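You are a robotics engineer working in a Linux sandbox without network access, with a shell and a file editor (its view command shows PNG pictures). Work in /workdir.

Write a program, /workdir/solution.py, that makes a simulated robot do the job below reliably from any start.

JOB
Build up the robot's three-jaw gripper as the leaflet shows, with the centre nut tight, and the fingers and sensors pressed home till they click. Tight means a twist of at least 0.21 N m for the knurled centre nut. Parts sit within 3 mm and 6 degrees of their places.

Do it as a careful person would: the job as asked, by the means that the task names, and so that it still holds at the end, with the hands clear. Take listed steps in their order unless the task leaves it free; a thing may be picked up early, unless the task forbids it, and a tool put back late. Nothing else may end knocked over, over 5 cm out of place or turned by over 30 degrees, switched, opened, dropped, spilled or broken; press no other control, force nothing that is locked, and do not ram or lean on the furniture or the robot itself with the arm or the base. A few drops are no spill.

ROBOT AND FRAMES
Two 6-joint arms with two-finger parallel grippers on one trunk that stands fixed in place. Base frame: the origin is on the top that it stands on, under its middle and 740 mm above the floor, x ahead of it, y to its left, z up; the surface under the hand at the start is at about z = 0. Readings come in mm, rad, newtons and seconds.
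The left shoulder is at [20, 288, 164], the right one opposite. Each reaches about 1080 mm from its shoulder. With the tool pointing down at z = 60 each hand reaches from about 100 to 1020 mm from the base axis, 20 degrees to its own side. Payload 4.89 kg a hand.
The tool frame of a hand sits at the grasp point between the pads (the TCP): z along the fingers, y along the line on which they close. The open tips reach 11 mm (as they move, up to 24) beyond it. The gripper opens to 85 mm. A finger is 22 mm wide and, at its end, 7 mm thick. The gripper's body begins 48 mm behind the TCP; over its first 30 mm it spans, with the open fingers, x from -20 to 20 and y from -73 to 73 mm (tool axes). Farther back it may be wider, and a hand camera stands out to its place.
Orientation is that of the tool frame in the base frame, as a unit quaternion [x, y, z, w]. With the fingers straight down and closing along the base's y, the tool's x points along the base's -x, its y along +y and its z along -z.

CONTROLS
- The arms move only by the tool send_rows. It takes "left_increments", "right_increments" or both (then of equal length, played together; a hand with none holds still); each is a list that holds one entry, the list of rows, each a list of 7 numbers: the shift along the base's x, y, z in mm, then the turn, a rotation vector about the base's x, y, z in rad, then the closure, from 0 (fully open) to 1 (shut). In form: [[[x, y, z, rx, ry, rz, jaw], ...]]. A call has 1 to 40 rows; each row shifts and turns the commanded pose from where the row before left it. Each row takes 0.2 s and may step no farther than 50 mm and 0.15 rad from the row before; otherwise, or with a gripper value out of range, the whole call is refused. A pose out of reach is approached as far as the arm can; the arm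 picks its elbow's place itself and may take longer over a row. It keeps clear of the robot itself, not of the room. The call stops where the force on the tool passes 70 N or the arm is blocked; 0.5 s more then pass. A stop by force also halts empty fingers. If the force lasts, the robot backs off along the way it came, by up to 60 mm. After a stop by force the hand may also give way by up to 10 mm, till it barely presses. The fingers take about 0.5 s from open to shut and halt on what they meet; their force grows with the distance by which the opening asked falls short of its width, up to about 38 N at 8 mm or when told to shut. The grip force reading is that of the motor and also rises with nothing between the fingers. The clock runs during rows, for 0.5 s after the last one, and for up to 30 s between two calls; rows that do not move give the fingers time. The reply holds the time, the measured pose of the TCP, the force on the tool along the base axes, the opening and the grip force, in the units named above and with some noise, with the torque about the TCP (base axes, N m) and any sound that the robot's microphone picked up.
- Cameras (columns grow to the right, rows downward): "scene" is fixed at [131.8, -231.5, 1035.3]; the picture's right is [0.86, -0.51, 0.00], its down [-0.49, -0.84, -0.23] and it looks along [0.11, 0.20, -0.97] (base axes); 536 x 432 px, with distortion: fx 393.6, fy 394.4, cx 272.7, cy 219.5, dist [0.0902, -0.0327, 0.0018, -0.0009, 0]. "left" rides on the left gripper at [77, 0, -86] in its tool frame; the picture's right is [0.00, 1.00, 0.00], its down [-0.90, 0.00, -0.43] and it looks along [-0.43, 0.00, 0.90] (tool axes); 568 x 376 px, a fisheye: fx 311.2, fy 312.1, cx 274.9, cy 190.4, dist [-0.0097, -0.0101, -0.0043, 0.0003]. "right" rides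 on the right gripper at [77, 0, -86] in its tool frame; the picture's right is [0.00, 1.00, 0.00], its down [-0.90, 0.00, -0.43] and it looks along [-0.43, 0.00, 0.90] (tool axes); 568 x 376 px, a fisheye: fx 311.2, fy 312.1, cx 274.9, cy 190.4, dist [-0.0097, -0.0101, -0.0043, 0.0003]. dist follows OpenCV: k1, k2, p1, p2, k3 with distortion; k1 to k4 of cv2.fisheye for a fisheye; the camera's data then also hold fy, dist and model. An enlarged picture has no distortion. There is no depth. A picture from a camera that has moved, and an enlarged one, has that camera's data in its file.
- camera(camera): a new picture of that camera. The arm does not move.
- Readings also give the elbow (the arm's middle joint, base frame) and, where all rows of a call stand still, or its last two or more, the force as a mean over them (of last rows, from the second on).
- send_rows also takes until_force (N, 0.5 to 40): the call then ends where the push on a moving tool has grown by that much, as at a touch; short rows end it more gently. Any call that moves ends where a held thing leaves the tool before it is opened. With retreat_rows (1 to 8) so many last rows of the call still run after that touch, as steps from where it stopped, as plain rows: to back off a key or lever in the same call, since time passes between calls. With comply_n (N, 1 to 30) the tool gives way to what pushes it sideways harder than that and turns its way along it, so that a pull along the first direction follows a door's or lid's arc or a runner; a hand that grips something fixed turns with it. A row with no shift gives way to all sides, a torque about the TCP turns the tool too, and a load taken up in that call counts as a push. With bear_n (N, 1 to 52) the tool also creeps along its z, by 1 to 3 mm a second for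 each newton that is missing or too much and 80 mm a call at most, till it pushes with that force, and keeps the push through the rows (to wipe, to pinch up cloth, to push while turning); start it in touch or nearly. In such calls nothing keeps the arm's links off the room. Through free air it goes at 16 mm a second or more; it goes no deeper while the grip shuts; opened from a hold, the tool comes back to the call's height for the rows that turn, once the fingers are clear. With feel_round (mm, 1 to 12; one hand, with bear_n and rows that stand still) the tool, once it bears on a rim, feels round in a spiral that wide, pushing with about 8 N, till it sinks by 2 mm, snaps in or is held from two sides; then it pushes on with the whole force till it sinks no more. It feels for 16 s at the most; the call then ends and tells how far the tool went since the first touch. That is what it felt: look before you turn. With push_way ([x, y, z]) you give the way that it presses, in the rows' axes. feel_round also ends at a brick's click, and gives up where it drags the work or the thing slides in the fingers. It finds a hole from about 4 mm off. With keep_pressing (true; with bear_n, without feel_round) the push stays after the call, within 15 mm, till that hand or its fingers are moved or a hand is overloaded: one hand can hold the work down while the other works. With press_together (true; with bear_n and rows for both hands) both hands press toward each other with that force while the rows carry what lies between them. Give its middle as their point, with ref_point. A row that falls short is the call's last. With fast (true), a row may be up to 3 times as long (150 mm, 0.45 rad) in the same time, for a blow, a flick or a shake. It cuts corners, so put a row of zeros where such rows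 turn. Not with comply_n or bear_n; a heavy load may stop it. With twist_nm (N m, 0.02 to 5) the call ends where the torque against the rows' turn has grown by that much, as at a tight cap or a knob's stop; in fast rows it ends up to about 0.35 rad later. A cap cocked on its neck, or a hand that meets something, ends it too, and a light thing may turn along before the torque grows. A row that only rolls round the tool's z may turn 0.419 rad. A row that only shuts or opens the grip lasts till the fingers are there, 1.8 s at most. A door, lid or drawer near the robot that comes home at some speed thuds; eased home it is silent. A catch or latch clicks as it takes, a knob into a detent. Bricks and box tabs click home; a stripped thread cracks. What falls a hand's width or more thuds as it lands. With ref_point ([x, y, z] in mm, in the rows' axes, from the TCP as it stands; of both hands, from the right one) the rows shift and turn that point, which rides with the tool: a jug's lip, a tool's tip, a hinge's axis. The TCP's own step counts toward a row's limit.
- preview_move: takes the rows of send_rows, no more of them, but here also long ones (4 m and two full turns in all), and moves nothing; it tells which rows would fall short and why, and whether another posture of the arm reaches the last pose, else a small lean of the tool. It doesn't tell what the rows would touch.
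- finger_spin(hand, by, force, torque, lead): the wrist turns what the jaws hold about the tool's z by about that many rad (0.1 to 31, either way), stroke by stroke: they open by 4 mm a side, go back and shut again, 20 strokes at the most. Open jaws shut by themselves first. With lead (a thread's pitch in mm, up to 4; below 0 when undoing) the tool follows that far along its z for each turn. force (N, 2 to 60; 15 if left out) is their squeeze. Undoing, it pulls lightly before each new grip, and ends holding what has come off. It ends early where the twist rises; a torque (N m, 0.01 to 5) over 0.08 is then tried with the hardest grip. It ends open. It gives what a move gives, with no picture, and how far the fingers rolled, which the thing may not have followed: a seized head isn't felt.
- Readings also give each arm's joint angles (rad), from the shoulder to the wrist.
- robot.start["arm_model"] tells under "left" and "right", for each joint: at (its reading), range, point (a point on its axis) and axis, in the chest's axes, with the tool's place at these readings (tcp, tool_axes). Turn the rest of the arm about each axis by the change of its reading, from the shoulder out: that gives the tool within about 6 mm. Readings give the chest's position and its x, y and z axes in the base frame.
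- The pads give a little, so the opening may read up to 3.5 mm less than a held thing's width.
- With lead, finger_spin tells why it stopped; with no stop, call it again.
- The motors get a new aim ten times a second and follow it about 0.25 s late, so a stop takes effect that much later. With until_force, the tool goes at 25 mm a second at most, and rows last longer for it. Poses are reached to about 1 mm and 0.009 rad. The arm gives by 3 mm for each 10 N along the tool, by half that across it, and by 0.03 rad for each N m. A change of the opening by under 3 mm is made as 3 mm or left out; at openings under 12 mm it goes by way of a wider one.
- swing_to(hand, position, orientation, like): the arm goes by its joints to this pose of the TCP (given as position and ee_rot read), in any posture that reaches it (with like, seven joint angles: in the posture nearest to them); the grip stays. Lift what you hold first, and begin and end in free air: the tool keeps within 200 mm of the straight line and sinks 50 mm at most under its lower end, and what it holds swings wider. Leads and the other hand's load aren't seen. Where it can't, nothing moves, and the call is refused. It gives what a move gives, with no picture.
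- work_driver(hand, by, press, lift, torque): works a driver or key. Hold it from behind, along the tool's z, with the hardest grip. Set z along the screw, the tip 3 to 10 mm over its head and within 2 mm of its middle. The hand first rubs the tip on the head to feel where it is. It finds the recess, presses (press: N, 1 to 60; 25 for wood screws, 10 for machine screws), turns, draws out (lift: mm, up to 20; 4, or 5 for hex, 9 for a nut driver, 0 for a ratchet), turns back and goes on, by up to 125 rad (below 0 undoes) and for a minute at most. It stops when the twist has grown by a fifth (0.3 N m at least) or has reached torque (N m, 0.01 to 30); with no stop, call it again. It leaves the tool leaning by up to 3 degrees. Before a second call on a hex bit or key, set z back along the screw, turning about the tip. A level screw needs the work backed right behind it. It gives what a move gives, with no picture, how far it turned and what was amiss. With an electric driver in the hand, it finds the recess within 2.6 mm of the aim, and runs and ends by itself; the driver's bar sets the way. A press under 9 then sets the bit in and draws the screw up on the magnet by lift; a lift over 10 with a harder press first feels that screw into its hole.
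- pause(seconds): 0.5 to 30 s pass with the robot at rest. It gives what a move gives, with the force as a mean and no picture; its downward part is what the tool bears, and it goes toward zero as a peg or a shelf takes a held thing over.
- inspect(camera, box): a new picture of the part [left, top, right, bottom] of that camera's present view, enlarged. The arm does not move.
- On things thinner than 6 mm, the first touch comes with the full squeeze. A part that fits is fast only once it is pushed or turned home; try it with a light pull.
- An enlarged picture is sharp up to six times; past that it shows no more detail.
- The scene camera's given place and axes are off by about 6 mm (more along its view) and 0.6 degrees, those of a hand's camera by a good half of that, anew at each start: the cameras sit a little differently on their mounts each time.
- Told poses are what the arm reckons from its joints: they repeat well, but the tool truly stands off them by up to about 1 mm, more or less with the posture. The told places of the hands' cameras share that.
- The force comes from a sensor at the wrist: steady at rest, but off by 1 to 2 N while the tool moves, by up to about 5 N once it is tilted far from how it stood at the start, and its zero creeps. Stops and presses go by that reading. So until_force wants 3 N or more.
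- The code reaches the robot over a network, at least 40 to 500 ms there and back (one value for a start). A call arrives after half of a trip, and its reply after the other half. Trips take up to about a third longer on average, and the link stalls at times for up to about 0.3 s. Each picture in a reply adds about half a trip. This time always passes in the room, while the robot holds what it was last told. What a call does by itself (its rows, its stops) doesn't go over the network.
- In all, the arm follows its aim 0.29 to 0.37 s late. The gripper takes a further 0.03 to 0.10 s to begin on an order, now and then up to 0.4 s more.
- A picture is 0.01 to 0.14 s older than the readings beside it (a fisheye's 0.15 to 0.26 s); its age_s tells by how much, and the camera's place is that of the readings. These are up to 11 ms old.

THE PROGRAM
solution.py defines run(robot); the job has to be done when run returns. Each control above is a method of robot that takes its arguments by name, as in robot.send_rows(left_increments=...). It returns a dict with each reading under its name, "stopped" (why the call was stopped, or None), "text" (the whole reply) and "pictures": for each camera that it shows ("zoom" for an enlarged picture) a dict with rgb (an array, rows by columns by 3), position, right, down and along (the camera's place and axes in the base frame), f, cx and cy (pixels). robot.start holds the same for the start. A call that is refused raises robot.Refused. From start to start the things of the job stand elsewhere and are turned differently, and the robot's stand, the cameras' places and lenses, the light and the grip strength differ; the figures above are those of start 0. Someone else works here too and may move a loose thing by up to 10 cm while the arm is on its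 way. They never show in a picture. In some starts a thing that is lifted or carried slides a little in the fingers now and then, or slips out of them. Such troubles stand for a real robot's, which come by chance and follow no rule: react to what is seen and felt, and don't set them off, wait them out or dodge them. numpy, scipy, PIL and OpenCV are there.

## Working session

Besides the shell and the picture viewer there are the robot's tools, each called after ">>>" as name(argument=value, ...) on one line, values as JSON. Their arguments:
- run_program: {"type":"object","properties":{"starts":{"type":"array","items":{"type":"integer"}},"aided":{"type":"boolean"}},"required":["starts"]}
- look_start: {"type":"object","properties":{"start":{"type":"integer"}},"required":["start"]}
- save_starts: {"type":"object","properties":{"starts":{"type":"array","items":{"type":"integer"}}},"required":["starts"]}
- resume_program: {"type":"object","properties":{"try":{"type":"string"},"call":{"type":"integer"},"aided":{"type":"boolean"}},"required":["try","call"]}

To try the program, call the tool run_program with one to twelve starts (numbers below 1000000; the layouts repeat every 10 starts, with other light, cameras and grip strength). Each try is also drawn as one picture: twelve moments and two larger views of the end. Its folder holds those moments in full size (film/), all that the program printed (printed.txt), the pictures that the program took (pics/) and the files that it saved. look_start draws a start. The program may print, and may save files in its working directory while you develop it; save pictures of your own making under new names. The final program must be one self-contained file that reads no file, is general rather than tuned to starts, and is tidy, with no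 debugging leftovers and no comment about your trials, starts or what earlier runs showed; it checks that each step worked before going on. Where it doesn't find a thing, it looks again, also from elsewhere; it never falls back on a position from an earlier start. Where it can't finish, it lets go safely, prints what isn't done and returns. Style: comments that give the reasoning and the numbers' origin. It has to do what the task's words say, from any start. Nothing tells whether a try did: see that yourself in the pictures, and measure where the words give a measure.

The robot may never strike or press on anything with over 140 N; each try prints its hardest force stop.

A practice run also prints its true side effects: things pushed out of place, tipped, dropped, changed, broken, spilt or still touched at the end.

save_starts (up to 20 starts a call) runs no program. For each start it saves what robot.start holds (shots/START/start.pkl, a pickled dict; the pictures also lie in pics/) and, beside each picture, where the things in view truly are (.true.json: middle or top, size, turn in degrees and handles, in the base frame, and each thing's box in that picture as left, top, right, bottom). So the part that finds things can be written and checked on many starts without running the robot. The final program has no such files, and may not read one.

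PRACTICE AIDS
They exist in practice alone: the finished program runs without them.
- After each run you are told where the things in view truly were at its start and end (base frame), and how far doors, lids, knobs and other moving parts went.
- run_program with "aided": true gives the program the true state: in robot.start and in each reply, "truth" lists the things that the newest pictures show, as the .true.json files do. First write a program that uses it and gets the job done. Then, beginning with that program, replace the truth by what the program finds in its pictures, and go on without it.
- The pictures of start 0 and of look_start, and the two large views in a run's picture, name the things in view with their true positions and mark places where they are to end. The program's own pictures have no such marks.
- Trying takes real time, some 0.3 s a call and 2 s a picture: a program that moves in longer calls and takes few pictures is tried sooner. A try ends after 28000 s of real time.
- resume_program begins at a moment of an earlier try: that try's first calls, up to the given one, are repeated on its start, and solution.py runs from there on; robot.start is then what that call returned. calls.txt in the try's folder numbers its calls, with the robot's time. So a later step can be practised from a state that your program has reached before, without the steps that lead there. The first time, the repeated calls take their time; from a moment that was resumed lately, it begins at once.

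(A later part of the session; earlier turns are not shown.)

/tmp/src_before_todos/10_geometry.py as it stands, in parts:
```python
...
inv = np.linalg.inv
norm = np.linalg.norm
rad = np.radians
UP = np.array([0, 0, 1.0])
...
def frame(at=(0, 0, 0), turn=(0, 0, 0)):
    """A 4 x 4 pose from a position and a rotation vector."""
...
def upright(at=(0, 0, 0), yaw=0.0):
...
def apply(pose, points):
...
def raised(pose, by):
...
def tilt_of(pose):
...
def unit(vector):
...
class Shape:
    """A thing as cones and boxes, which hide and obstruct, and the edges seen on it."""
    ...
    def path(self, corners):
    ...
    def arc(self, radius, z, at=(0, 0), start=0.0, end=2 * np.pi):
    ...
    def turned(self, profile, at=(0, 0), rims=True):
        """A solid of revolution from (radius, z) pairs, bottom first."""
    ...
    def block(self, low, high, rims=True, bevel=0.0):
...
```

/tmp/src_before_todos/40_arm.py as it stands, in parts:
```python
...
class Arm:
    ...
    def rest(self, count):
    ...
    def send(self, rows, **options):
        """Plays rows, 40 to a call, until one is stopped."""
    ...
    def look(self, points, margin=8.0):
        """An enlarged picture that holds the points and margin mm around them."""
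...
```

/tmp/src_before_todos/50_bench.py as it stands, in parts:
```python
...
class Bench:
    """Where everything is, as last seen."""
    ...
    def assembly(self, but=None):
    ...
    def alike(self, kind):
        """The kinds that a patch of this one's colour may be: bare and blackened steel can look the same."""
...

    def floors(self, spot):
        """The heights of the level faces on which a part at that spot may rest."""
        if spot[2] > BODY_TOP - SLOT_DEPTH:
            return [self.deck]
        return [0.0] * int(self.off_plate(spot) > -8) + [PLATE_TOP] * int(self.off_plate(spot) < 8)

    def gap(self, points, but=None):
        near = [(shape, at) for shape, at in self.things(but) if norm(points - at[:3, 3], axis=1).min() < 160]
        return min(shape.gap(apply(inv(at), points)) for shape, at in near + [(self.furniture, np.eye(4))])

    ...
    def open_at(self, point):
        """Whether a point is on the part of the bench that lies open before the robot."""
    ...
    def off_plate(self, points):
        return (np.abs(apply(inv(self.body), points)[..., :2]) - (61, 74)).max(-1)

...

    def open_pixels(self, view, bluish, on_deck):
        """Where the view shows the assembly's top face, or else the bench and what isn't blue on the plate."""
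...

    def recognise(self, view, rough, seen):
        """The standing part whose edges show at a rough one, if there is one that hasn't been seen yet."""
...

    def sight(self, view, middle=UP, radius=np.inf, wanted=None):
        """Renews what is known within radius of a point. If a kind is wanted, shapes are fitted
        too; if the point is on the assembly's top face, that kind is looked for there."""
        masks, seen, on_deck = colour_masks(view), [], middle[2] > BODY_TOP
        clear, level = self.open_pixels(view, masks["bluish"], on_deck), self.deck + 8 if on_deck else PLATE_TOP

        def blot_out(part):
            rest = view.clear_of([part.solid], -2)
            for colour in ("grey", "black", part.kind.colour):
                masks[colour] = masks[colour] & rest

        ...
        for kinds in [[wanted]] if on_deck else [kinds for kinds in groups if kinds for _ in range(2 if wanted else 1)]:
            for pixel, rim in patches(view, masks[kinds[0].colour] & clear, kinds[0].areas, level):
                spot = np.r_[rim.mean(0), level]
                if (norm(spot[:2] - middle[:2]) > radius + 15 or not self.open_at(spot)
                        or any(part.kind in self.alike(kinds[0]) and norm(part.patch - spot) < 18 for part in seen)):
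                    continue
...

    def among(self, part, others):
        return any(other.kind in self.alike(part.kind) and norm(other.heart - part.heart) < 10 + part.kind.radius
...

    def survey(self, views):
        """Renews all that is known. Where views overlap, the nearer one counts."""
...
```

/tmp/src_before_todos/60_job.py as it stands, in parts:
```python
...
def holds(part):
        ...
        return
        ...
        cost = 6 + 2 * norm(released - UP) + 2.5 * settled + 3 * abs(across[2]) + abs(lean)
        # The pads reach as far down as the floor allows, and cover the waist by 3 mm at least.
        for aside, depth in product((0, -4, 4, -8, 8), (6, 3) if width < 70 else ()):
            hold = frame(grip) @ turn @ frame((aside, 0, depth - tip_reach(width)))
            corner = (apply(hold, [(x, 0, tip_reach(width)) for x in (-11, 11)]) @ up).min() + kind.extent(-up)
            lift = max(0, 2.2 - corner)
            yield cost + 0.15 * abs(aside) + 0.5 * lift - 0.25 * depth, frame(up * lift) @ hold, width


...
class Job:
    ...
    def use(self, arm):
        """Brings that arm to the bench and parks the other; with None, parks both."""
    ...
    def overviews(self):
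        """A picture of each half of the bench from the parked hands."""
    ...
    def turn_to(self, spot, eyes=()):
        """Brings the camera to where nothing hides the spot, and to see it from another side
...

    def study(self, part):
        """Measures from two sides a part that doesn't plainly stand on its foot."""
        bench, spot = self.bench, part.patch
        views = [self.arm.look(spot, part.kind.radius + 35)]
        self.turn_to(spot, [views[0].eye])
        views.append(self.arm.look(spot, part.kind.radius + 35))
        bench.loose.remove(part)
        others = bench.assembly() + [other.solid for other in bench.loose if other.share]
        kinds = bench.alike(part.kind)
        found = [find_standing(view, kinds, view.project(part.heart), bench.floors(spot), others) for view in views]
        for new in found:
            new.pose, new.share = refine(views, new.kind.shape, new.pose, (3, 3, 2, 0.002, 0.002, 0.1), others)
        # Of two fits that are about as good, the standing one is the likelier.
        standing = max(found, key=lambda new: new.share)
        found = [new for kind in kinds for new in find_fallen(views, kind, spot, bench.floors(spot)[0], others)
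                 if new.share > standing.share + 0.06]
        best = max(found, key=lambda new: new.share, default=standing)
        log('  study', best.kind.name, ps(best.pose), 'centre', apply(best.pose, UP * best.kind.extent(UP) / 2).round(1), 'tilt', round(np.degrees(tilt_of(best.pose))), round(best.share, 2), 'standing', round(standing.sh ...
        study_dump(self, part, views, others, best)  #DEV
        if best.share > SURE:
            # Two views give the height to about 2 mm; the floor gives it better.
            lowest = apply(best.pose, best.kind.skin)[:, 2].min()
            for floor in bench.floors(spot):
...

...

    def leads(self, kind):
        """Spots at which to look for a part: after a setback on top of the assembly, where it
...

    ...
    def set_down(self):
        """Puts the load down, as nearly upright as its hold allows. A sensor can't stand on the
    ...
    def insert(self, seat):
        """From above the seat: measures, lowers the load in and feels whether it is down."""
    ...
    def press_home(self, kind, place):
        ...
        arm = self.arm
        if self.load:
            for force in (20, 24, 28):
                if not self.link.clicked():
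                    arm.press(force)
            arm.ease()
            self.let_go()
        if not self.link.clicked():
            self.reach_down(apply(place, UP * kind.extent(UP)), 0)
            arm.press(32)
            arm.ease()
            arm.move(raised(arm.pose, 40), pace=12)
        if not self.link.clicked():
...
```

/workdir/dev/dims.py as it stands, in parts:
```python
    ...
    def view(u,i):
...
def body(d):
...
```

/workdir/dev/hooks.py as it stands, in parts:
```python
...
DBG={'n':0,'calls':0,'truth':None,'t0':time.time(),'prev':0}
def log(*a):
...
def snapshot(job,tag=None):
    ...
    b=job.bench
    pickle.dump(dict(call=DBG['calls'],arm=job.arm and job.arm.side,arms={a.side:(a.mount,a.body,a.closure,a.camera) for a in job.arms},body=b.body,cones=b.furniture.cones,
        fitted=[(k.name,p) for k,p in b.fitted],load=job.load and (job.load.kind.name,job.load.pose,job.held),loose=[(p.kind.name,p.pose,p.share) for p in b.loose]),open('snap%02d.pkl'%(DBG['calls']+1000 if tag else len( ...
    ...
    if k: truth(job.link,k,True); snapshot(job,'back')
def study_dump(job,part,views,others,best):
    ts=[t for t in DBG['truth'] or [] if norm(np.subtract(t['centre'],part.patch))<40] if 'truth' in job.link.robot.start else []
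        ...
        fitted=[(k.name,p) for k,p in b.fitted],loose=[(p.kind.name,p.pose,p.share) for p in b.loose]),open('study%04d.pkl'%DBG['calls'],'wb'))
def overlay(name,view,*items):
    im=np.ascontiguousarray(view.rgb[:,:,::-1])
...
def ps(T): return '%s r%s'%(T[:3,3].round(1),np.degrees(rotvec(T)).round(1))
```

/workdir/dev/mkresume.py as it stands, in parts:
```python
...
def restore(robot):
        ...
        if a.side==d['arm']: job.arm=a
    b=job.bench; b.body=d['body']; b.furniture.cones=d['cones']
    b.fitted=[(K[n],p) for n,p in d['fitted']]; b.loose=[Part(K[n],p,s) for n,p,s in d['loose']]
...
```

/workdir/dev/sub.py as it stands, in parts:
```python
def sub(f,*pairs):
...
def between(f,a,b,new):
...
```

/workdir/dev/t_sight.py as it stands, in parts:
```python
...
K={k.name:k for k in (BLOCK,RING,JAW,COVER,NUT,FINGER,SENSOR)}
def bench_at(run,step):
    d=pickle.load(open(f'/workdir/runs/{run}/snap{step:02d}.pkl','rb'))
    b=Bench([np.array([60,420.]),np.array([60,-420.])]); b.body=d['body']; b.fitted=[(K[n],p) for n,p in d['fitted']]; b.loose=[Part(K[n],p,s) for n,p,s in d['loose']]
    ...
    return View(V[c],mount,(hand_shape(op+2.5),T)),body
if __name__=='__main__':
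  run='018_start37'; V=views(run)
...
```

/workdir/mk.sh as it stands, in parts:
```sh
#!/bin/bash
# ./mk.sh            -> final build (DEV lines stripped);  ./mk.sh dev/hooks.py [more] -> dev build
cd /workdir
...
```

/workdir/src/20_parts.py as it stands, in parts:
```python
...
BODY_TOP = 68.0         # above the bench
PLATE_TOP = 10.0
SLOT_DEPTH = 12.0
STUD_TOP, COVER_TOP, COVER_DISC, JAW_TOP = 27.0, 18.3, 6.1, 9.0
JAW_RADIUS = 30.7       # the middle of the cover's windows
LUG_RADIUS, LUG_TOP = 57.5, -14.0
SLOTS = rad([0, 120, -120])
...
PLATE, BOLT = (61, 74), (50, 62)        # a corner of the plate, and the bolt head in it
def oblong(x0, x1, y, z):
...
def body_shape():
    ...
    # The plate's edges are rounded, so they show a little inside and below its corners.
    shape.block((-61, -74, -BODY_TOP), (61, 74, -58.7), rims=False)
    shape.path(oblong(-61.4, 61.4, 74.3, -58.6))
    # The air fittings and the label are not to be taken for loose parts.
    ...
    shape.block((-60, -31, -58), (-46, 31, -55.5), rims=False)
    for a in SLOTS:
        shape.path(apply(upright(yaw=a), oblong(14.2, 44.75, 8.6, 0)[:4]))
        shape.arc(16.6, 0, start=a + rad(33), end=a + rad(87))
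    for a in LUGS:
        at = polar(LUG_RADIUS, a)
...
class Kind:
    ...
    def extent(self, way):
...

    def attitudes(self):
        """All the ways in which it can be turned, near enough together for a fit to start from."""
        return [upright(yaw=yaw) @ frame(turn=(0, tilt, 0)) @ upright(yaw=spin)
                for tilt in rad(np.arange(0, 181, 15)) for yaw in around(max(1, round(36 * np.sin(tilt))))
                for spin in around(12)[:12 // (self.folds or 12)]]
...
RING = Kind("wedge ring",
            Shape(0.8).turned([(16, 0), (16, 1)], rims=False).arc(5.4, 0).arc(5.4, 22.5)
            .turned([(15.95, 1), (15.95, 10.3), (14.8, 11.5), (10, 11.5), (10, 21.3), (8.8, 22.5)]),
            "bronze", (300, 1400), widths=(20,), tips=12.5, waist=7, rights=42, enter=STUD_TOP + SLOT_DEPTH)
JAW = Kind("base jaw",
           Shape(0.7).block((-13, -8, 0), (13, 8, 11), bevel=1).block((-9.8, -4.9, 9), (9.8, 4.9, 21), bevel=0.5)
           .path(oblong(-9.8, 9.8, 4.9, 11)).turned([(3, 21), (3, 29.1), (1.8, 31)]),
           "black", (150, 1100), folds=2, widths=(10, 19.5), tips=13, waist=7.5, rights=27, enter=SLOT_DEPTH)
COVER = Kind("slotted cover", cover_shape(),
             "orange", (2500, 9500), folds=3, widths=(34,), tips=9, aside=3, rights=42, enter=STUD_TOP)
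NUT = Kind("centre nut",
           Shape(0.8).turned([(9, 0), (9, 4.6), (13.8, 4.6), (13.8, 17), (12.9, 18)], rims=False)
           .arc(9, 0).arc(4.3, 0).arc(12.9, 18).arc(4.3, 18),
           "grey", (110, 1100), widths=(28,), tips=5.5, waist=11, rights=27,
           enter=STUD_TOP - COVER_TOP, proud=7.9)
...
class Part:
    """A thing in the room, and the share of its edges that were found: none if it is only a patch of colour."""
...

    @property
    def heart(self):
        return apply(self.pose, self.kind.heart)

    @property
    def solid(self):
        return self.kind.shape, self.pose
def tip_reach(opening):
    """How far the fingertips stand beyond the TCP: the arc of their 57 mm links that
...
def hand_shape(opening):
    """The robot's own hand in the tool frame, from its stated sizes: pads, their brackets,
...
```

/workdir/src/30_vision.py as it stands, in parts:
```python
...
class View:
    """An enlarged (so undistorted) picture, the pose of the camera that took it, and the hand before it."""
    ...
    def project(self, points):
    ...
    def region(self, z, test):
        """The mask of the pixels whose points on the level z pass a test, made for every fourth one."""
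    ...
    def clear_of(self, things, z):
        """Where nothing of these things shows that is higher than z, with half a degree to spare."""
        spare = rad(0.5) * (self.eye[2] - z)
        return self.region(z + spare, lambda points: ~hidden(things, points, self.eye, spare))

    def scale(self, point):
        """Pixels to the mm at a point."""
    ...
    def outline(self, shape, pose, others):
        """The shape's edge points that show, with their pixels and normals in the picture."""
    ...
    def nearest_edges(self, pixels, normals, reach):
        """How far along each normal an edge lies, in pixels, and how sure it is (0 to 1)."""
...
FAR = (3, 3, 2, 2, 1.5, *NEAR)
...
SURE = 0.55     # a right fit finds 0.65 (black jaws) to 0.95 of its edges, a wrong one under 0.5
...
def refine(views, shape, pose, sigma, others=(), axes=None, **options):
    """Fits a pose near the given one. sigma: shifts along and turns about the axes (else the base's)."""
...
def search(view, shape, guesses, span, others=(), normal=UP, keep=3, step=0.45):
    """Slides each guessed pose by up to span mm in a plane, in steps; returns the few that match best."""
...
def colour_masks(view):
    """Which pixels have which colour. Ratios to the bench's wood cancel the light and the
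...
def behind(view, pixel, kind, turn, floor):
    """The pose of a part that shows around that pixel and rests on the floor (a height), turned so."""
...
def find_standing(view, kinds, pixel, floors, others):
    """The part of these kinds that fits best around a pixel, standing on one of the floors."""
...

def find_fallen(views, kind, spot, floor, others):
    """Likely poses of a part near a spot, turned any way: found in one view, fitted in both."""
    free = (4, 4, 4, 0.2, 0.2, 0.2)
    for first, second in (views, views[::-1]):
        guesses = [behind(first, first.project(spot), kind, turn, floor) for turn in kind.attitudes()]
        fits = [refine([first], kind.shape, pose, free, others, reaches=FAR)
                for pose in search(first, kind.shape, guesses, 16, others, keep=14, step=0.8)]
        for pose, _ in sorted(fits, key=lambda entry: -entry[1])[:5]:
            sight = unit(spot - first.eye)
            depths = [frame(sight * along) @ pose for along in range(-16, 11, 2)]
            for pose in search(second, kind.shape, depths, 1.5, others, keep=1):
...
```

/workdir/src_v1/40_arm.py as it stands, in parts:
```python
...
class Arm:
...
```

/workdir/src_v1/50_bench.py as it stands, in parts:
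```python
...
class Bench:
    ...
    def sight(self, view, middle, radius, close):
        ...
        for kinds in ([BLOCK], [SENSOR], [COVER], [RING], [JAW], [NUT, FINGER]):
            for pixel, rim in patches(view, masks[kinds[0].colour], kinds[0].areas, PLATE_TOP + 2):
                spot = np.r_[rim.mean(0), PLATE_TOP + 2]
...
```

View /tmp/m.png

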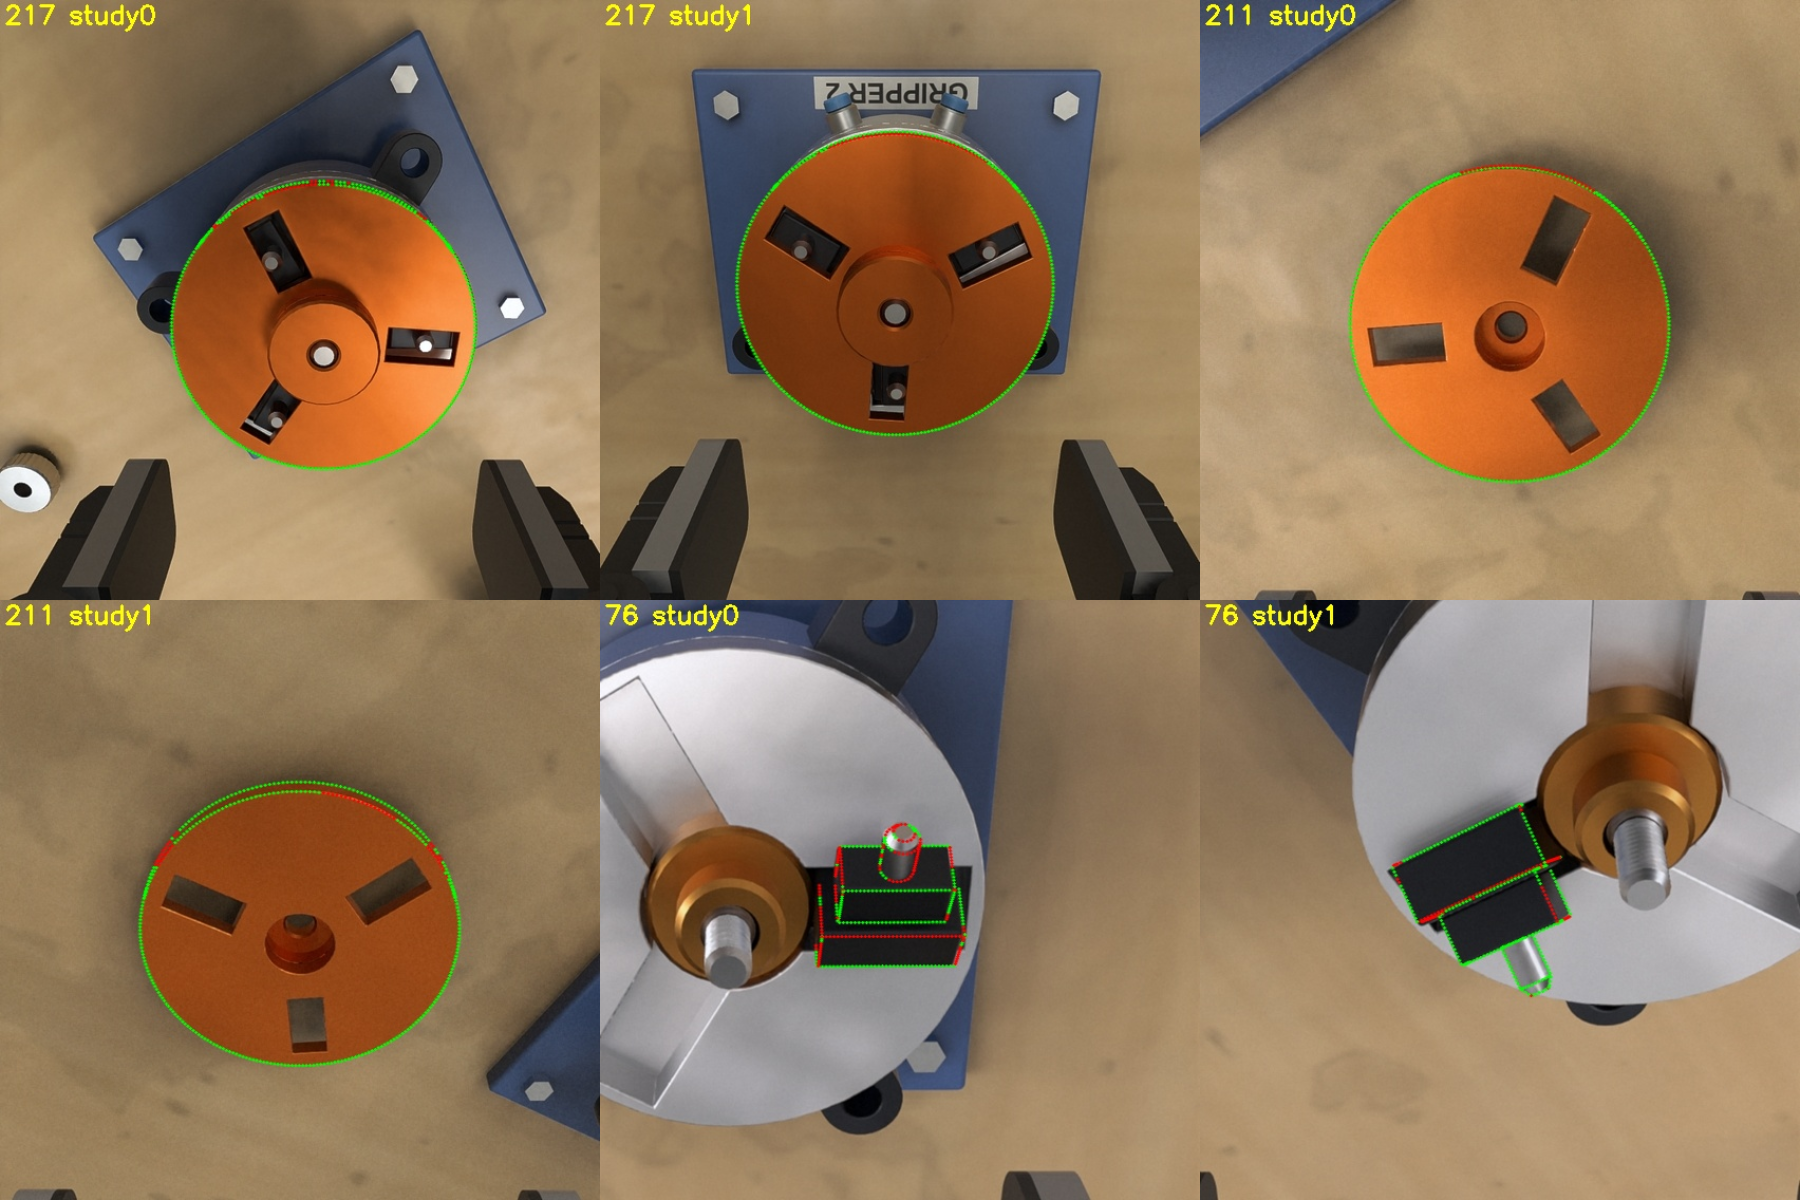

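```bash
cd /workdir && python3 - <<'E'
import sys; sys.path.insert(0,'dev')
from sub import *
sub('src/30_vision.py',
('''        return self.region(z + spare, lambda''','''        return self.region(z + spare + 0.5, lambda'''))
sub('src/20_parts.py',
('''    shape.block((-61, -74, -BODY_TOP), (61, 74, -58.7), rims=False)
''','''    shape.block((*np.negative(PLATE), -BODY_TOP), (*PLATE, -58.7), rims=False)
'''),
('''    for a in SLOTS:
        shape.path(apply(upright(yaw=a), oblong(19.7, 41.7, 5.8, COVER_DISC)))
    return shape.arc(5.2, COVER_TOP)
''','''    for a, z in product(SLOTS, (0, COVER_DISC)):
        shape.path(apply(upright(yaw=a), oblong(19.7, 41.7, 5.8, z)))
    return shape.arc(5.2, COVER_TOP).arc(COVER_RECESS, 0)
'''),
('''JAW_RADIUS = 30.7 ''','''COVER_RECESS = 10.5     # radius of the hollow under the cover's hub
JAW_RADIUS = 30.7 '''),
('''           Shape(0.8).turned([(9, 0), (9, 4.6), (13.8, 4.6), (13.8, 17), (12.9, 18)], rims=False)
           .arc(9, 0).arc(4.3, 0).arc(12.9, 18).arc(4.3, 18),
''','''           Shape(0.8).turned([(9, 0), (9, 4.6), (12.9, 4.6), (13.8, 5.6), (13.8, 17), (12.9, 18)], rims=False)
           .arc(8.3, 0).arc(4.3, 0).arc(12.9, 4.6).arc(12.9, 18).arc(4.3, 18),
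'''))
between('src/50_bench.py','    def floors(self','    def gap(self','''    def floors(self, spot):
        """The heights of the level faces on which a part at that spot may rest, the lowest first."""
        if spot[2] > BODY_TOP - SLOT_DEPTH:
            return [self.deck]
        on_cover = any(part.kind is COVER and 20 < norm((part.heart - spot)[:2]) < 50 for part in self.loose)
        likely = {0.0: self.off_plate(spot) > -8, COVER_DISC: on_cover, PLATE_TOP: self.off_plate(spot) < 8}
        return [z for z in likely if likely[z]]

''')
between('src/50_bench.py','    def open_pixels(self','    def recognise(self','''    def open_masks(self, view, on_deck):
        """The colour masks, left only where the view shows the assembly's top face, or else bench and plate."""
        masks, fixed = colour_masks(view), self.assembly() + [(self.furniture, np.eye(4)), view.hand]
        if on_deck:
            clear = view.clear_of(fixed, self.deck) & view.region(
                self.deck, lambda points: norm(points[:, :2] - self.body[:2, 3], axis=1) < 45)
        else:
            # The plate itself is bluish, and black on its sides.
            sides = masks["black"] & view.region(PLATE_TOP, lambda points: self.off_plate(points) > -2)
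            clear = view.clear_of(fixed, 0) | (view.clear_of(fixed, PLATE_TOP) & ~masks["bluish"] & ~sides)
        return {colour: mask & clear for colour, mask in masks.items()}

    def is_bolt(self, rim):
        """Whether a patch is no more than one of the bolt heads, 10 mm across, in the plate's corners."""
        local = apply(inv(self.body), np.c_[rim, np.zeros(len(rim))])[:, :2]
        return norm(np.abs(local) - BOLT, axis=1).max() < 10

''')
sub('src/50_bench.py',
('''[..., :2]) - (61, 74)).max(-1)''','''[..., :2]) - PLATE).max(-1)'''),
('''        masks, seen, on_deck = colour_masks(view), [], middle[2] > BODY_TOP
        clear, level = self.open_pixels(view, masks["bluish"], on_deck), self.deck + 8 if on_deck else PLATE_TOP
''','''        seen, on_deck = [], middle[2] > BODY_TOP
        masks, level = self.open_masks(view, on_deck), self.deck + 8 if on_deck else PLATE_TOP
'''),
('''            rest = view.clear_of([part.solid], -2)
            for colour in ("grey", "black", part.kind.colour):
''','''            rest = view.clear_of([part.solid], 0)
            # The cover is orange all over: what is grey on it is another part.
            for colour in ["orange"] if part.kind is COVER else ["grey", "black", part.kind.colour]:
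'''),
('''masks[kinds[0].colour] & clear, kinds''','''masks[kinds[0].colour], kinds'''),
('''or not self.open_at(spot)
''','''or not self.open_at(spot) or self.is_bolt(rim)
'''),
('''    def among(self, part, others):''','''    def identify(self, views, rough):
        """The part, standing or fallen, that two views show at a rough one. If it is sure, it takes that one's place."""
        self.loose.remove(rough)
        kinds, floors = self.alike(rough.kind), self.floors(rough.patch)
        others = self.assembly() + [other.solid for other in self.loose if other.share]
        found = [find_standing(view, kinds, view.project(rough.heart), floors, others) for view in views]
        for part in found:
            part.pose, part.share = refine(views, part.kind.shape, part.pose, (3, 3, 2, 0.002, 0.002, 0.1), others)
        # Of two fits that are about as good, the standing one is the likelier.
        standing = max(found, key=lambda part: part.share)
        # Two views give the height to about 2 mm, and nothing lies deeper than its floor or a slot in it.
        deepest = min(floors[0], BODY_TOP - SLOT_DEPTH) - 2.5
        found = [part for kind in kinds for part in find_fallen(views, kind, rough.patch, floors[0], others)
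                 if part.share > standing.share + 0.06 and part.lowest > deepest]
        best = max(found, key=lambda part: part.share, default=standing)
        log('  study', best.kind.name, ps(best.pose), 'centre', apply(best.pose, UP * best.kind.extent(UP) / 2).round(1), 'tilt', round(np.degrees(tilt_of(best.pose))), round(best.share, 2), 'standing', round(standing.share, 2), 'call', DBG['calls'])  #DEV
        if best.share > SURE:
            for floor in floors:
                if abs(best.lowest - floor) < 2.5:
                    best.pose = raised(best.pose, floor - best.lowest)
            self.loose.append(best)
        return best

    def among(self, part, others):'''))
sub('src/20_parts.py',
('''    @property
    def solid(self):''','''    @property
    def lowest(self):
        return apply(self.pose, self.kind.skin)[:, 2].min()

    @property
    def solid(self):'''))
between('src/60_job.py','    def study(self','    def leads(self','''    def study(self, part):
        """Measures from two sides a part that doesn't plainly stand on its foot."""
        views = [self.arm.look(part.patch, part.kind.radius + 35)]
        self.turn_to(part.patch, [views[0].eye])
        views.append(self.arm.look(part.patch, part.kind.radius + 35))
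        return study_dump(self, part, views)  #DEV
        return self.bench.identify(views, part)

    def examine(self, spot, kind):
        """Looks at what is around a spot. Returns the part of this kind there, if there is one."""
        seen = self.bench.sight(self.arm.look(spot, 95), spot, 65, kind)
        for part in sorted(seen, key=lambda part: (part.share < SURE, norm(part.heart - spot))):
            # An upright shape can find as many as 0.7 of its edges on a part that stands on its head,
            # and one view doesn't tell on which of two floors it stands.
            plain = part.share > (SURE + 0.1 if part.kind is JAW else 0.72) and len(self.bench.floors(part.patch)) == 1
            if part.kind in self.bench.alike(kind) and not plain:
                part = self.study(part)
            if part.kind is kind and part.share > SURE:
                return part
        return None

''')
sub('src/60_job.py',
('''        # The pads reach as far down as the floor allows, and cover the waist by 3 mm at least.
        for aside, depth in product((0, -4, 4, -8, 8), (6, 3) if width < 70 else ()):
            hold = frame(grip) @ turn @ frame((aside, 0, depth - tip_reach(width)))
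            corner = (apply(hold, [(x, 0, tip_reach(width)) for x in (-11, 11)]) @ up).min() + kind.extent(-up)
            lift = max(0, 2.2 - corner)
            yield cost + 0.15 * abs(aside) + 0.5 * lift - 0.25 * depth, frame(up * lift) @ hold, width
''','''        # The pads reach 3 or 6 mm past the waist, if they can while they stay 2 mm above the
        # floor, or above the edge of the plate or of a slot beside which the part may lie.
        for aside, (depth, least) in product((0, -4, 4, -8, 8), ((6, 2.2), (3, 2.2), (3, 7), (3, 11.5), (3, 14))):
            hold = frame(grip) @ turn @ frame((aside, 0, depth - tip_reach(min(width, 85))))
            corner = (apply(hold, [(x, 0, tip_reach(min(width, 85))) for x in (-11, 11)]) @ up).min() + kind.extent(-up)
            lift = max(0, least - corner)
            if width < 70 and least < kind.extent(up) + kind.extent(-up) - 3:
                yield cost + 0.15 * abs(aside) + 0.5 * lift - 0.25 * depth, frame(up * lift) @ hold, width
'''),
('''        if self.load:
            self.arm.send(self.arm.rest(2))
            if self.arm.opening > 2:
                self.set_down()
            else:
                # Where it fell, and what it hit, is not known: the bench has to be looked over anew.
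                self.load, self.bench.loose = None, []
        if self.arm:
''','''        if self.load:
            self.arm.send(self.arm.rest(2))
            if self.arm.opening > 2:
                self.set_down()
            else:
                # Where it fell, and what it hit, is not known: the bench has to be looked over anew.
                self.load, arm = None, self.arm
                self.bench.survey(self.overviews())
                self.use(arm)
        if self.arm:
'''))
between('dev/hooks.py','def study_dump(','def overlay(','''def study_dump(job,part,views):
    ts=[t for t in DBG['truth'] or [] if norm(np.subtract(t['centre'],part.patch))<40] if 'truth' in job.link.robot.start else []
    ts.sort(key=lambda t:norm(np.subtract(t['centre'],part.patch)))
    b=job.bench
    pickle.dump(dict(pics=[v.picture for v in views],mount=job.arm.mount,hands=[v.hand[1] for v in views],part=(part.kind.name,part.pose,part.patch),truth=ts,body=b.body,
        fitted=[(k.name,p) for k,p in b.fitted],loose=[(p.kind.name,p.pose,p.share) for p in b.loose if p is not part]),open('study%04d.pkl'%DBG['calls'],'wb'))
    best=b.identify(views,part)
    log('  TRUE',[(t['name'].split()[-1],t['centre'],t['tilt']) for t in ts[:1]])
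    for i,v in enumerate(views): overlay('study%d'%i,v,(best.kind.shape,best.pose,b.assembly()))
    return best
''')
sub('dev/hooks.py',("cones=b.furniture.cones,","cones=b.furniture.cones,boxes=b.furniture.boxes,"))
sub('dev/mkresume.py',("b.furniture.cones=d['cones']","b.furniture.cones=d['cones']; b.furniture.boxes=d.get('boxes',b.furniture.boxes)"))
E
./mk.sh dev/hooks.py
cat > dev/t_study.py <<'E'
from t_sight import *
def replay(f):
    d=pickle.load(open('/workdir/runs/'+f,'rb'))
    b=Bench([np.array([60,420.]),np.array([60,-420.])]); b.body=d['body']; b.fitted=[(K[n],p) for n,p in d['fitted']]; b.loose=[Part(K[n],p,s) for n,p,s in d['loose']]
    part=Part(K[d['part'][0]],d['part'][1],patch=d['part'][2]); b.loose.append(part)
    vs=[View(p,d['mount'],(hand_shape(62.5),h)) for p,h in zip(d['pics'],d['hands'])]
    return b,part,vs,d
if __name__=='__main__':
  for i,f in enumerate(sys.argv[1:]):
    b,part,vs,d=replay(f); t=time.time(); best=b.identify(vs,part); DBG['calls']=i
    for k,v in enumerate(vs): overlay('st%d'%k,v,(best.kind.shape,best.pose,b.assembly()))
    print(f,best.kind.name,apply(best.pose,UP*best.kind.extent(UP)/2).round(1),'tilt',round(np.degrees(tilt_of(best.pose))),round(best.share,2),[(t['name'].split()[-1],t['centre'],t['tilt']) for t in d['truth'][:1]],round(time.time()-t,1))
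E
rm -f /tmp/o0*_st*; python3 dev/t_study.py 019_start43/study0181.pkl 019_start45/study0217.pkl 019_start47/study0233.pkl 019_start49/study0211.pkl 019_start44/study0076.pkl 019_start48/study0194.pkl 019_start45/study0484.pkl 019_start47/study0114.pkl 018_start37/study0401.pkl 019_start45/study0627.pkl && python3 dev/mont.py /tmp/m.png 4 450 /tmp/o000[0-3]_st*
```

```text
019_start43/study0181.pkl centre nut [259.7  77.8   7.9] tilt 0 0.4 [('nut', [261.0, 78.0, 9.0], 180)] 6.1
019_start45/study0217.pkl slotted cover [259.2   0.2  85.8] tilt 0 0.88 [('ring', [260.0, 0.0, 67.0], 0)] 9.9
019_start47/study0233.pkl slotted cover [451.  129.    9.2] tilt 180 0.92 [('cover', [452.0, 129.0, 9.0], 180)] 9.9
019_start49/study0211.pkl slotted cover [ 297.5 -167.     9.3] tilt 180 0.93 [('cover', [297.0, -166.0, 9.0], 180)] 9.8
019_start44/study0076.pkl base jaw [289.    7.3  73.8] tilt 56 0.59 [('jaw', [290.0, 7.0, 73.0], 57)] 13.5
019_start48/study0194.pkl base jaw [220.7 -22.6  75.7] tilt 111 0.68 [('jaw', [220.0, -22.0, 74.0], 110)] 16.3
019_start45/study0484.pkl gripper finger [234.3 -88.6  12. ] tilt 78 0.77 [('finger', [235.0, -88.0, 12.0], 78)] 4.4
019_start47/study0114.pkl base jaw [386.8 113.1   8.3] tilt 90 0.75 [('jaw', [388.0, 114.0, 8.0], 90)] 14.7
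018_start37/study0401.pkl gripper finger [309.3 -29.6  24.3] tilt 135 0.36 [] 4.6
019_start45/study0627.pkl jaw sensor [183.7 254.8  26.5] tilt 0 0.89 [('sensor', [185.0, 255.0, 27.0], 0)] 4.8
```

View /tmp/m.png

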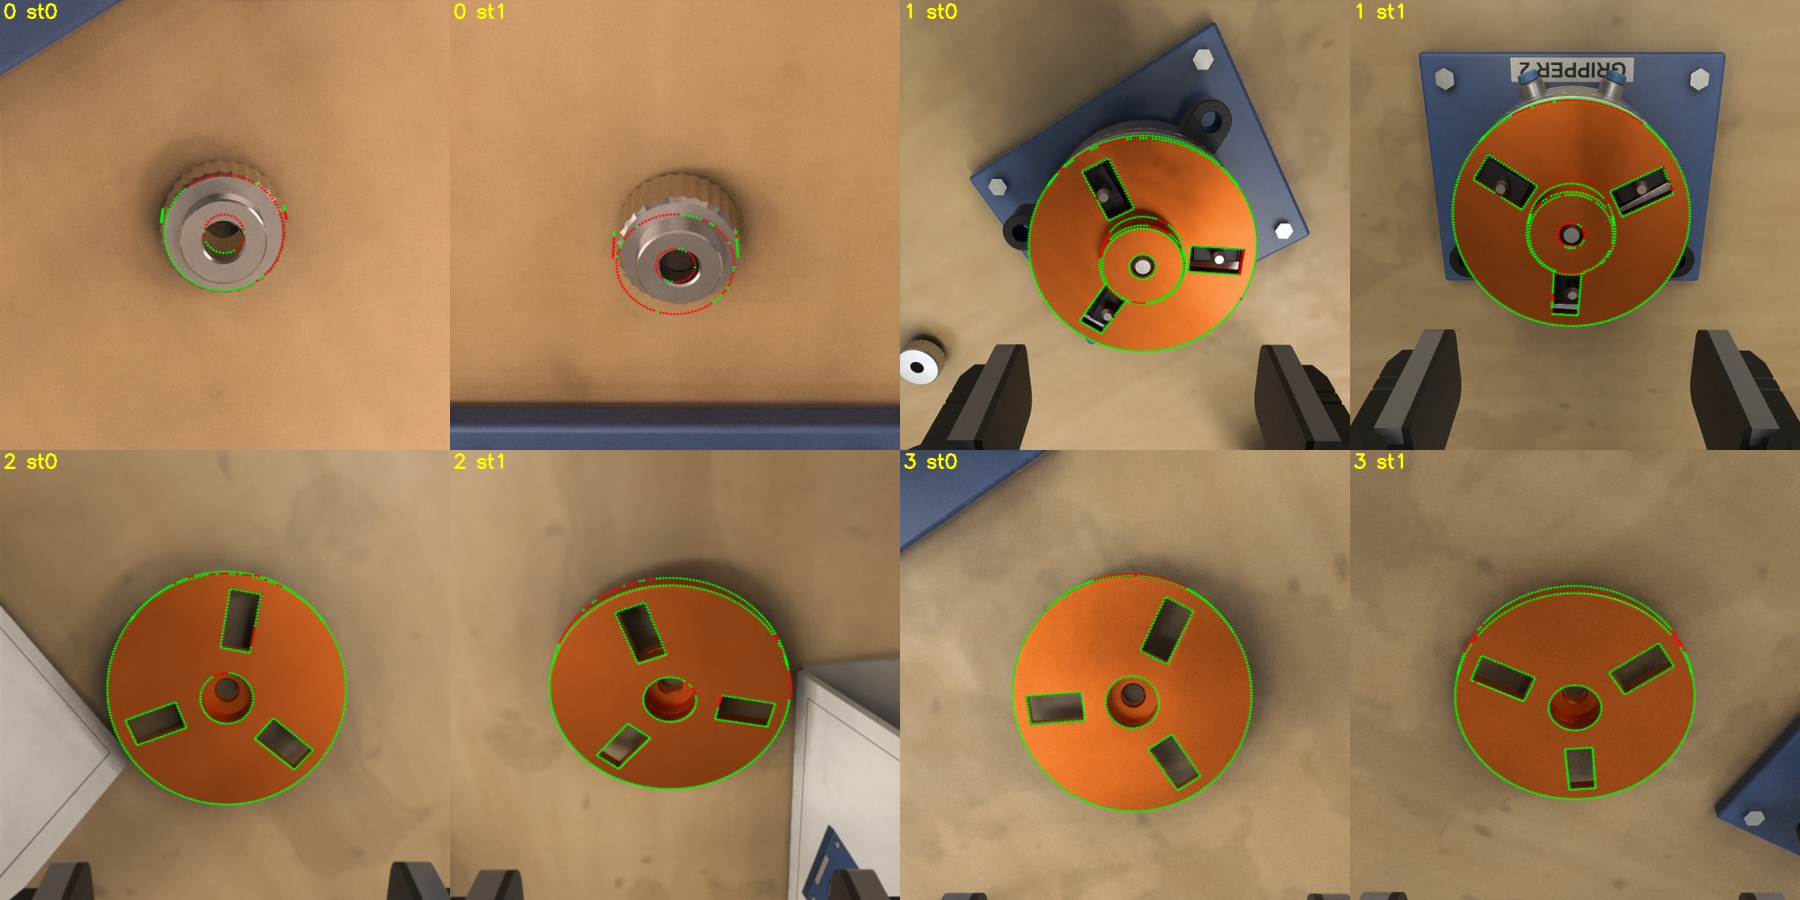

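```bash
cd /workdir && cat > dev/t_nut.py <<'E'
from t_study import *
b,part,vs,d=replay('019_start43/study0181.pkl')
oth=b.assembly()
print(part.kind.name,part.patch)
true=frame((260.4,78.6,18),(np.pi,0,0))
p,s=refine(vs,NUT.shape,true,(4,4,4,.2,.2,.2),oth,reaches=FAR); print('from truth',ps(p),s)
for k,v in enumerate(vs): overlay('st%d'%k,v,(NUT.shape,p,oth))
for first in vs:
    guesses=[behind(first,first.project(part.patch),NUT,t,0) for t in NUT.attitudes()]
    for pose in search(first,NUT.shape,guesses,16,oth,keep=14,step=.8):
        q,s=refine([first],NUT.shape,pose,(4,4,4,.2,.2,.2),oth,reaches=FAR)
        print(round(np.degrees(tilt_of(pose))),round(np.degrees(tilt_of(q))),round(s,2),end=' | ')
    print()
for p in find_fallen(vs,NUT,part.patch,0,oth): print(round(np.degrees(tilt_of(p.pose))),round(p.lowest,1),round(p.share,2))
E
python3 dev/t_nut.py
```

```text
centre nut [260.8   79.56   8.  ]
from truth [260.5  78.7  18.3] r[179.5  -0.   -1.1] 0.65163356
0 1 0.83 | 15 42 0.37 | 15 1 0.82 | 15 1 0.83 | 30 34 0.73 | 15 1 0.83 | 15 1 0.83 | 30 34 0.75 | 15 1 0.82 | 15 1 0.83 | 30 34 0.74 | 30 34 0.75 | 180 180 0.62 | 30 1 0.82 | 
0 6 0.66 | 180 179 0.65 | 15 11 0.44 | 15 12 0.42 | 15 14 0.45 | 15 11 0.47 | 15 6 0.66 | 15 6 0.67 | 165 179 0.65 | 165 179 0.65 | 15 6 0.69 | 60 62 0.6 | 165 178 0.65 | 15 6 0.67 | 
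1 -4.5 0.78
1 -4.5 0.77
1 -4.5 0.78
1 -4.5 0.77
1 -4.5 0.78
1 -4.5 0.77
1 -4.5 0.77
1 -4.5 0.78
1 -4.5 0.79
1 -4.5 0.78
```

```bash
cd /workdir && cat > dev/t_nut.py <<'E'
from t_study import *
b,part,vs,d=replay('019_start43/study0181.pkl')
p=frame((260.5,78.7,18.0),(np.pi,0,0))
for r0,z0 in ((12.9,4.6),(8.3,0),(9,0),(9.6,.7),(4.3,0),(5,0),(4.3,.7)):
    best=[]
    for r in np.arange(r0-.4,r0+.41,.1):
      for z in np.arange(z0-.4,z0+.41,.2):
        sh=Shape(.8).arc(r,z); tot=[]
        for v in vs:
            _,px,n=v.outline(sh,p,[]); w=max(.2*v.scale(p[:3,3]),1.9); m,s=v.nearest_edges(px,n,w); tot.append((s*np.exp(-(m/.8)**2)).mean())
        best.append((round(np.mean(tot),2),round(r,1),round(z,1)))
    print(r0,z0,[tuple(map(float,x)) for x in sorted(best)[-2:]])
ims=[cv2.resize(v.rgb[:,:,::-1][int(c[1])-130:int(c[1])+130,int(c[0])-130:int(c[0])+130],None,fx=3,fy=3,interpolation=cv2.INTER_CUBIC) for v in vs for c in [v.project(np.array([260.5,78.7,13]))]]
cv2.imwrite('/tmp/m.png',np.hstack(ims))
E
python3 dev/t_nut.py
```

```text
12.9 4.6 [(0.69, 12.9, 4.6), (0.75, 12.9, 4.4)]
8.3 0 [(0.28, 8.7, 0.0), (0.29, 8.7, 0.2)]
9 0 [(0.42, 9.1, -0.4), (0.42, 9.2, -0.4)]
9.6 0.7 [(0.35, 9.2, 0.3), (0.35, 9.3, 0.3)]
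4.3 0 [(0.45, 4.4, -0.2), (0.48, 4.4, -0.4)]
5 0 [(0.31, 4.6, -0.2), (0.37, 4.6, -0.4)]
4.3 0.7 [(0.32, 4.5, 0.3), (0.34, 4.4, 0.3)]
```

View /tmp/m.png

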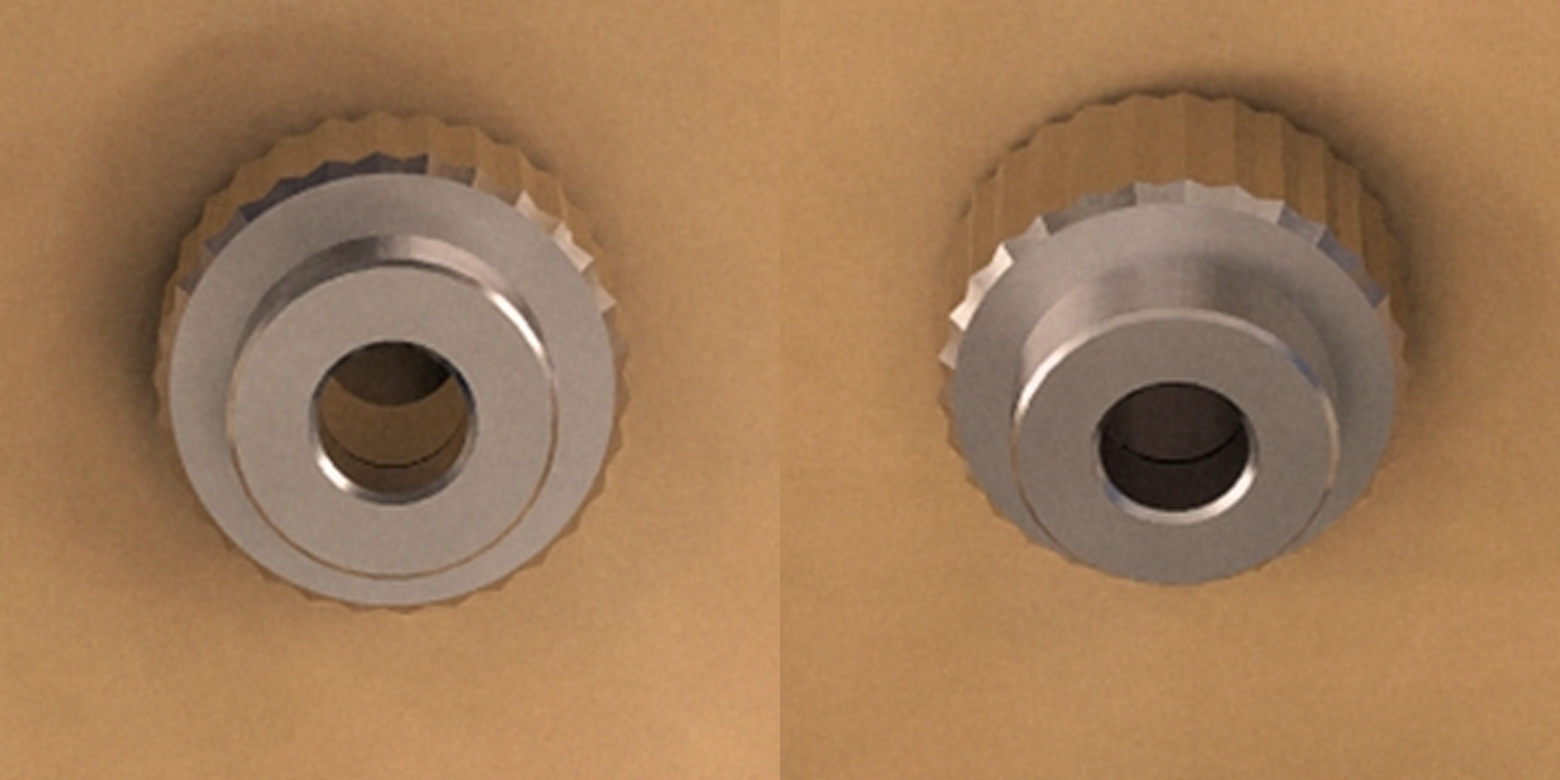

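```bash
cd /workdir && python3 - <<'E'
import sys; sys.path.insert(0,'dev')
from sub import *
sub('src/20_parts.py',
('''[(9, 0), (9, 4.6), (12.9, 4.6)''','''[(9, 0), (9.5, 4.6), (12.9, 4.6)'''),
('''.arc(8.3, 0).arc(4.3, 0)''','''.arc(9, 0).arc(4.5, 0)'''),
('''    def attitudes(self):
        """All the ways in which it can be turned, near enough together for a fit to start from."""
''','''    def attitudes(self, tilts):
        """All the ways in which it can be turned at these tilts, near enough together for a fit to start from."""
'''),
('''for tilt in rad(np.arange(0, 181, 15)) for yaw''','''for tilt in rad(tilts) for yaw'''))
between('src/30_vision.py','def find_fallen(','''            sight = unit(spot''','''def find_fallen(views, kind, spot, floor, others):
    """Likely poses of a part near a spot, turned any way: found in one view, fitted in both. About
    upright, lying and upside down are searched apart, so that one can't crowd the others out."""
    free = (4, 4, 4, 0.2, 0.2, 0.2)
    for (first, second), tilts in product((views, views[::-1]), ((0, 15, 30), range(45, 136, 15), (150, 165, 180))):
        guesses = [behind(first, first.project(spot), kind, turn, floor) for turn in kind.attitudes(tilts)]
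        fits = [refine([first], kind.shape, pose, free, others, reaches=FAR)
                for pose in search(first, kind.shape, guesses, 16, others, keep=2 * len(tilts) - 2, step=0.8)]
        for pose, _ in sorted(fits, key=lambda entry: -entry[1])[:1 + len(tilts) // 2]:
''')
sub('src/60_job.py',
('''            # An upright shape can find as many as 0.7 of its edges on a part that stands on its head,
            # and one view doesn't tell on which of two floors it stands.
            plain = part.share > (SURE + 0.1 if part.kind is JAW else 0.72) and len(self.bench.floors(part.patch)) == 1
            if part.kind in self.bench.alike(kind) and not plain:
''','''            # One view doesn't tell on which of two floors a part stands, nor surely on which end.
            doubtful = (part.share < (SURE + 0.1 if part.kind is JAW else 0.72) or len(self.bench.floors(part.patch)) > 1
                        or (self.setbacks and part.kind in (RING, NUT)))
            if part.kind in self.bench.alike(kind) and doubtful:
'''))
E
./mk.sh dev/hooks.py; python3 dev/t_study.py 019_start43/study0181.pkl 019_start45/study0217.pkl 019_start47/study0233.pkl 019_start44/study0076.pkl 019_start48/study0194.pkl 019_start45/study0484.pkl 019_start47/study0114.pkl 018_start37/study0401.pkl 018_start37/study0329.pkl 019_start45/study0326.pkl 019_start46/study0281.pkl 019_start47/study0051.pkl 019_start46/study0413.pkl
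```

```text
019_start43/study0181.pkl centre nut [260.4  78.6   9.2] tilt 179 0.75 [('nut', [261.0, 78.0, 9.0], 180)] 8.1
019_start45/study0217.pkl slotted cover [259.2   0.2  85.8] tilt 0 0.88 [('ring', [260.0, 0.0, 67.0], 0)] 10.9
019_start47/study0233.pkl slotted cover [451.  129.    9.2] tilt 180 0.92 [('cover', [452.0, 129.0, 9.0], 180)] 10.7
019_start44/study0076.pkl base jaw [289.    7.3  73.8] tilt 56 0.59 [('jaw', [290.0, 7.0, 73.0], 57)] 14.3
019_start48/study0194.pkl base jaw [220.7 -22.6  75.7] tilt 111 0.68 [('jaw', [220.0, -22.0, 74.0], 110)] 17.0
019_start45/study0484.pkl gripper finger [234.3 -88.6  12. ] tilt 78 0.77 [('finger', [235.0, -88.0, 12.0], 78)] 5.2
019_start47/study0114.pkl base jaw [386.8 113.1   8.3] tilt 90 0.75 [('jaw', [388.0, 114.0, 8.0], 90)] 16.0
018_start37/study0401.pkl gripper finger [309.3 -29.6  24.3] tilt 135 0.36 [] 5.3
018_start37/study0329.pkl gripper finger [ 352.9 -132.5    7.5] tilt 90 0.8 [('finger', [354.0, -133.0, 8.0], 90)] 4.8
019_start45/study0326.pkl gripper finger [ 283.5 -164.5    7.5] tilt 90 0.68 [('finger', [284.0, -164.0, 8.0], 90)] 4.5
019_start46/study0281.pkl gripper finger [ 79.6 -98.8   7.5] tilt 90 0.88 [('finger', [80.0, -98.0, 8.0], 90)] 4.7
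019_start47/study0051.pkl base jaw [312.3 120.4  15.5] tilt 0 0.66 [('jaw', [313.0, 121.0, 16.0], 0)] 15.7
019_start46/study0413.pkl jaw sensor [115.8 190.8  33.4] tilt 0 0.63 [('block', [114.0, 213.0, 12.0], 0)] 5.4
```

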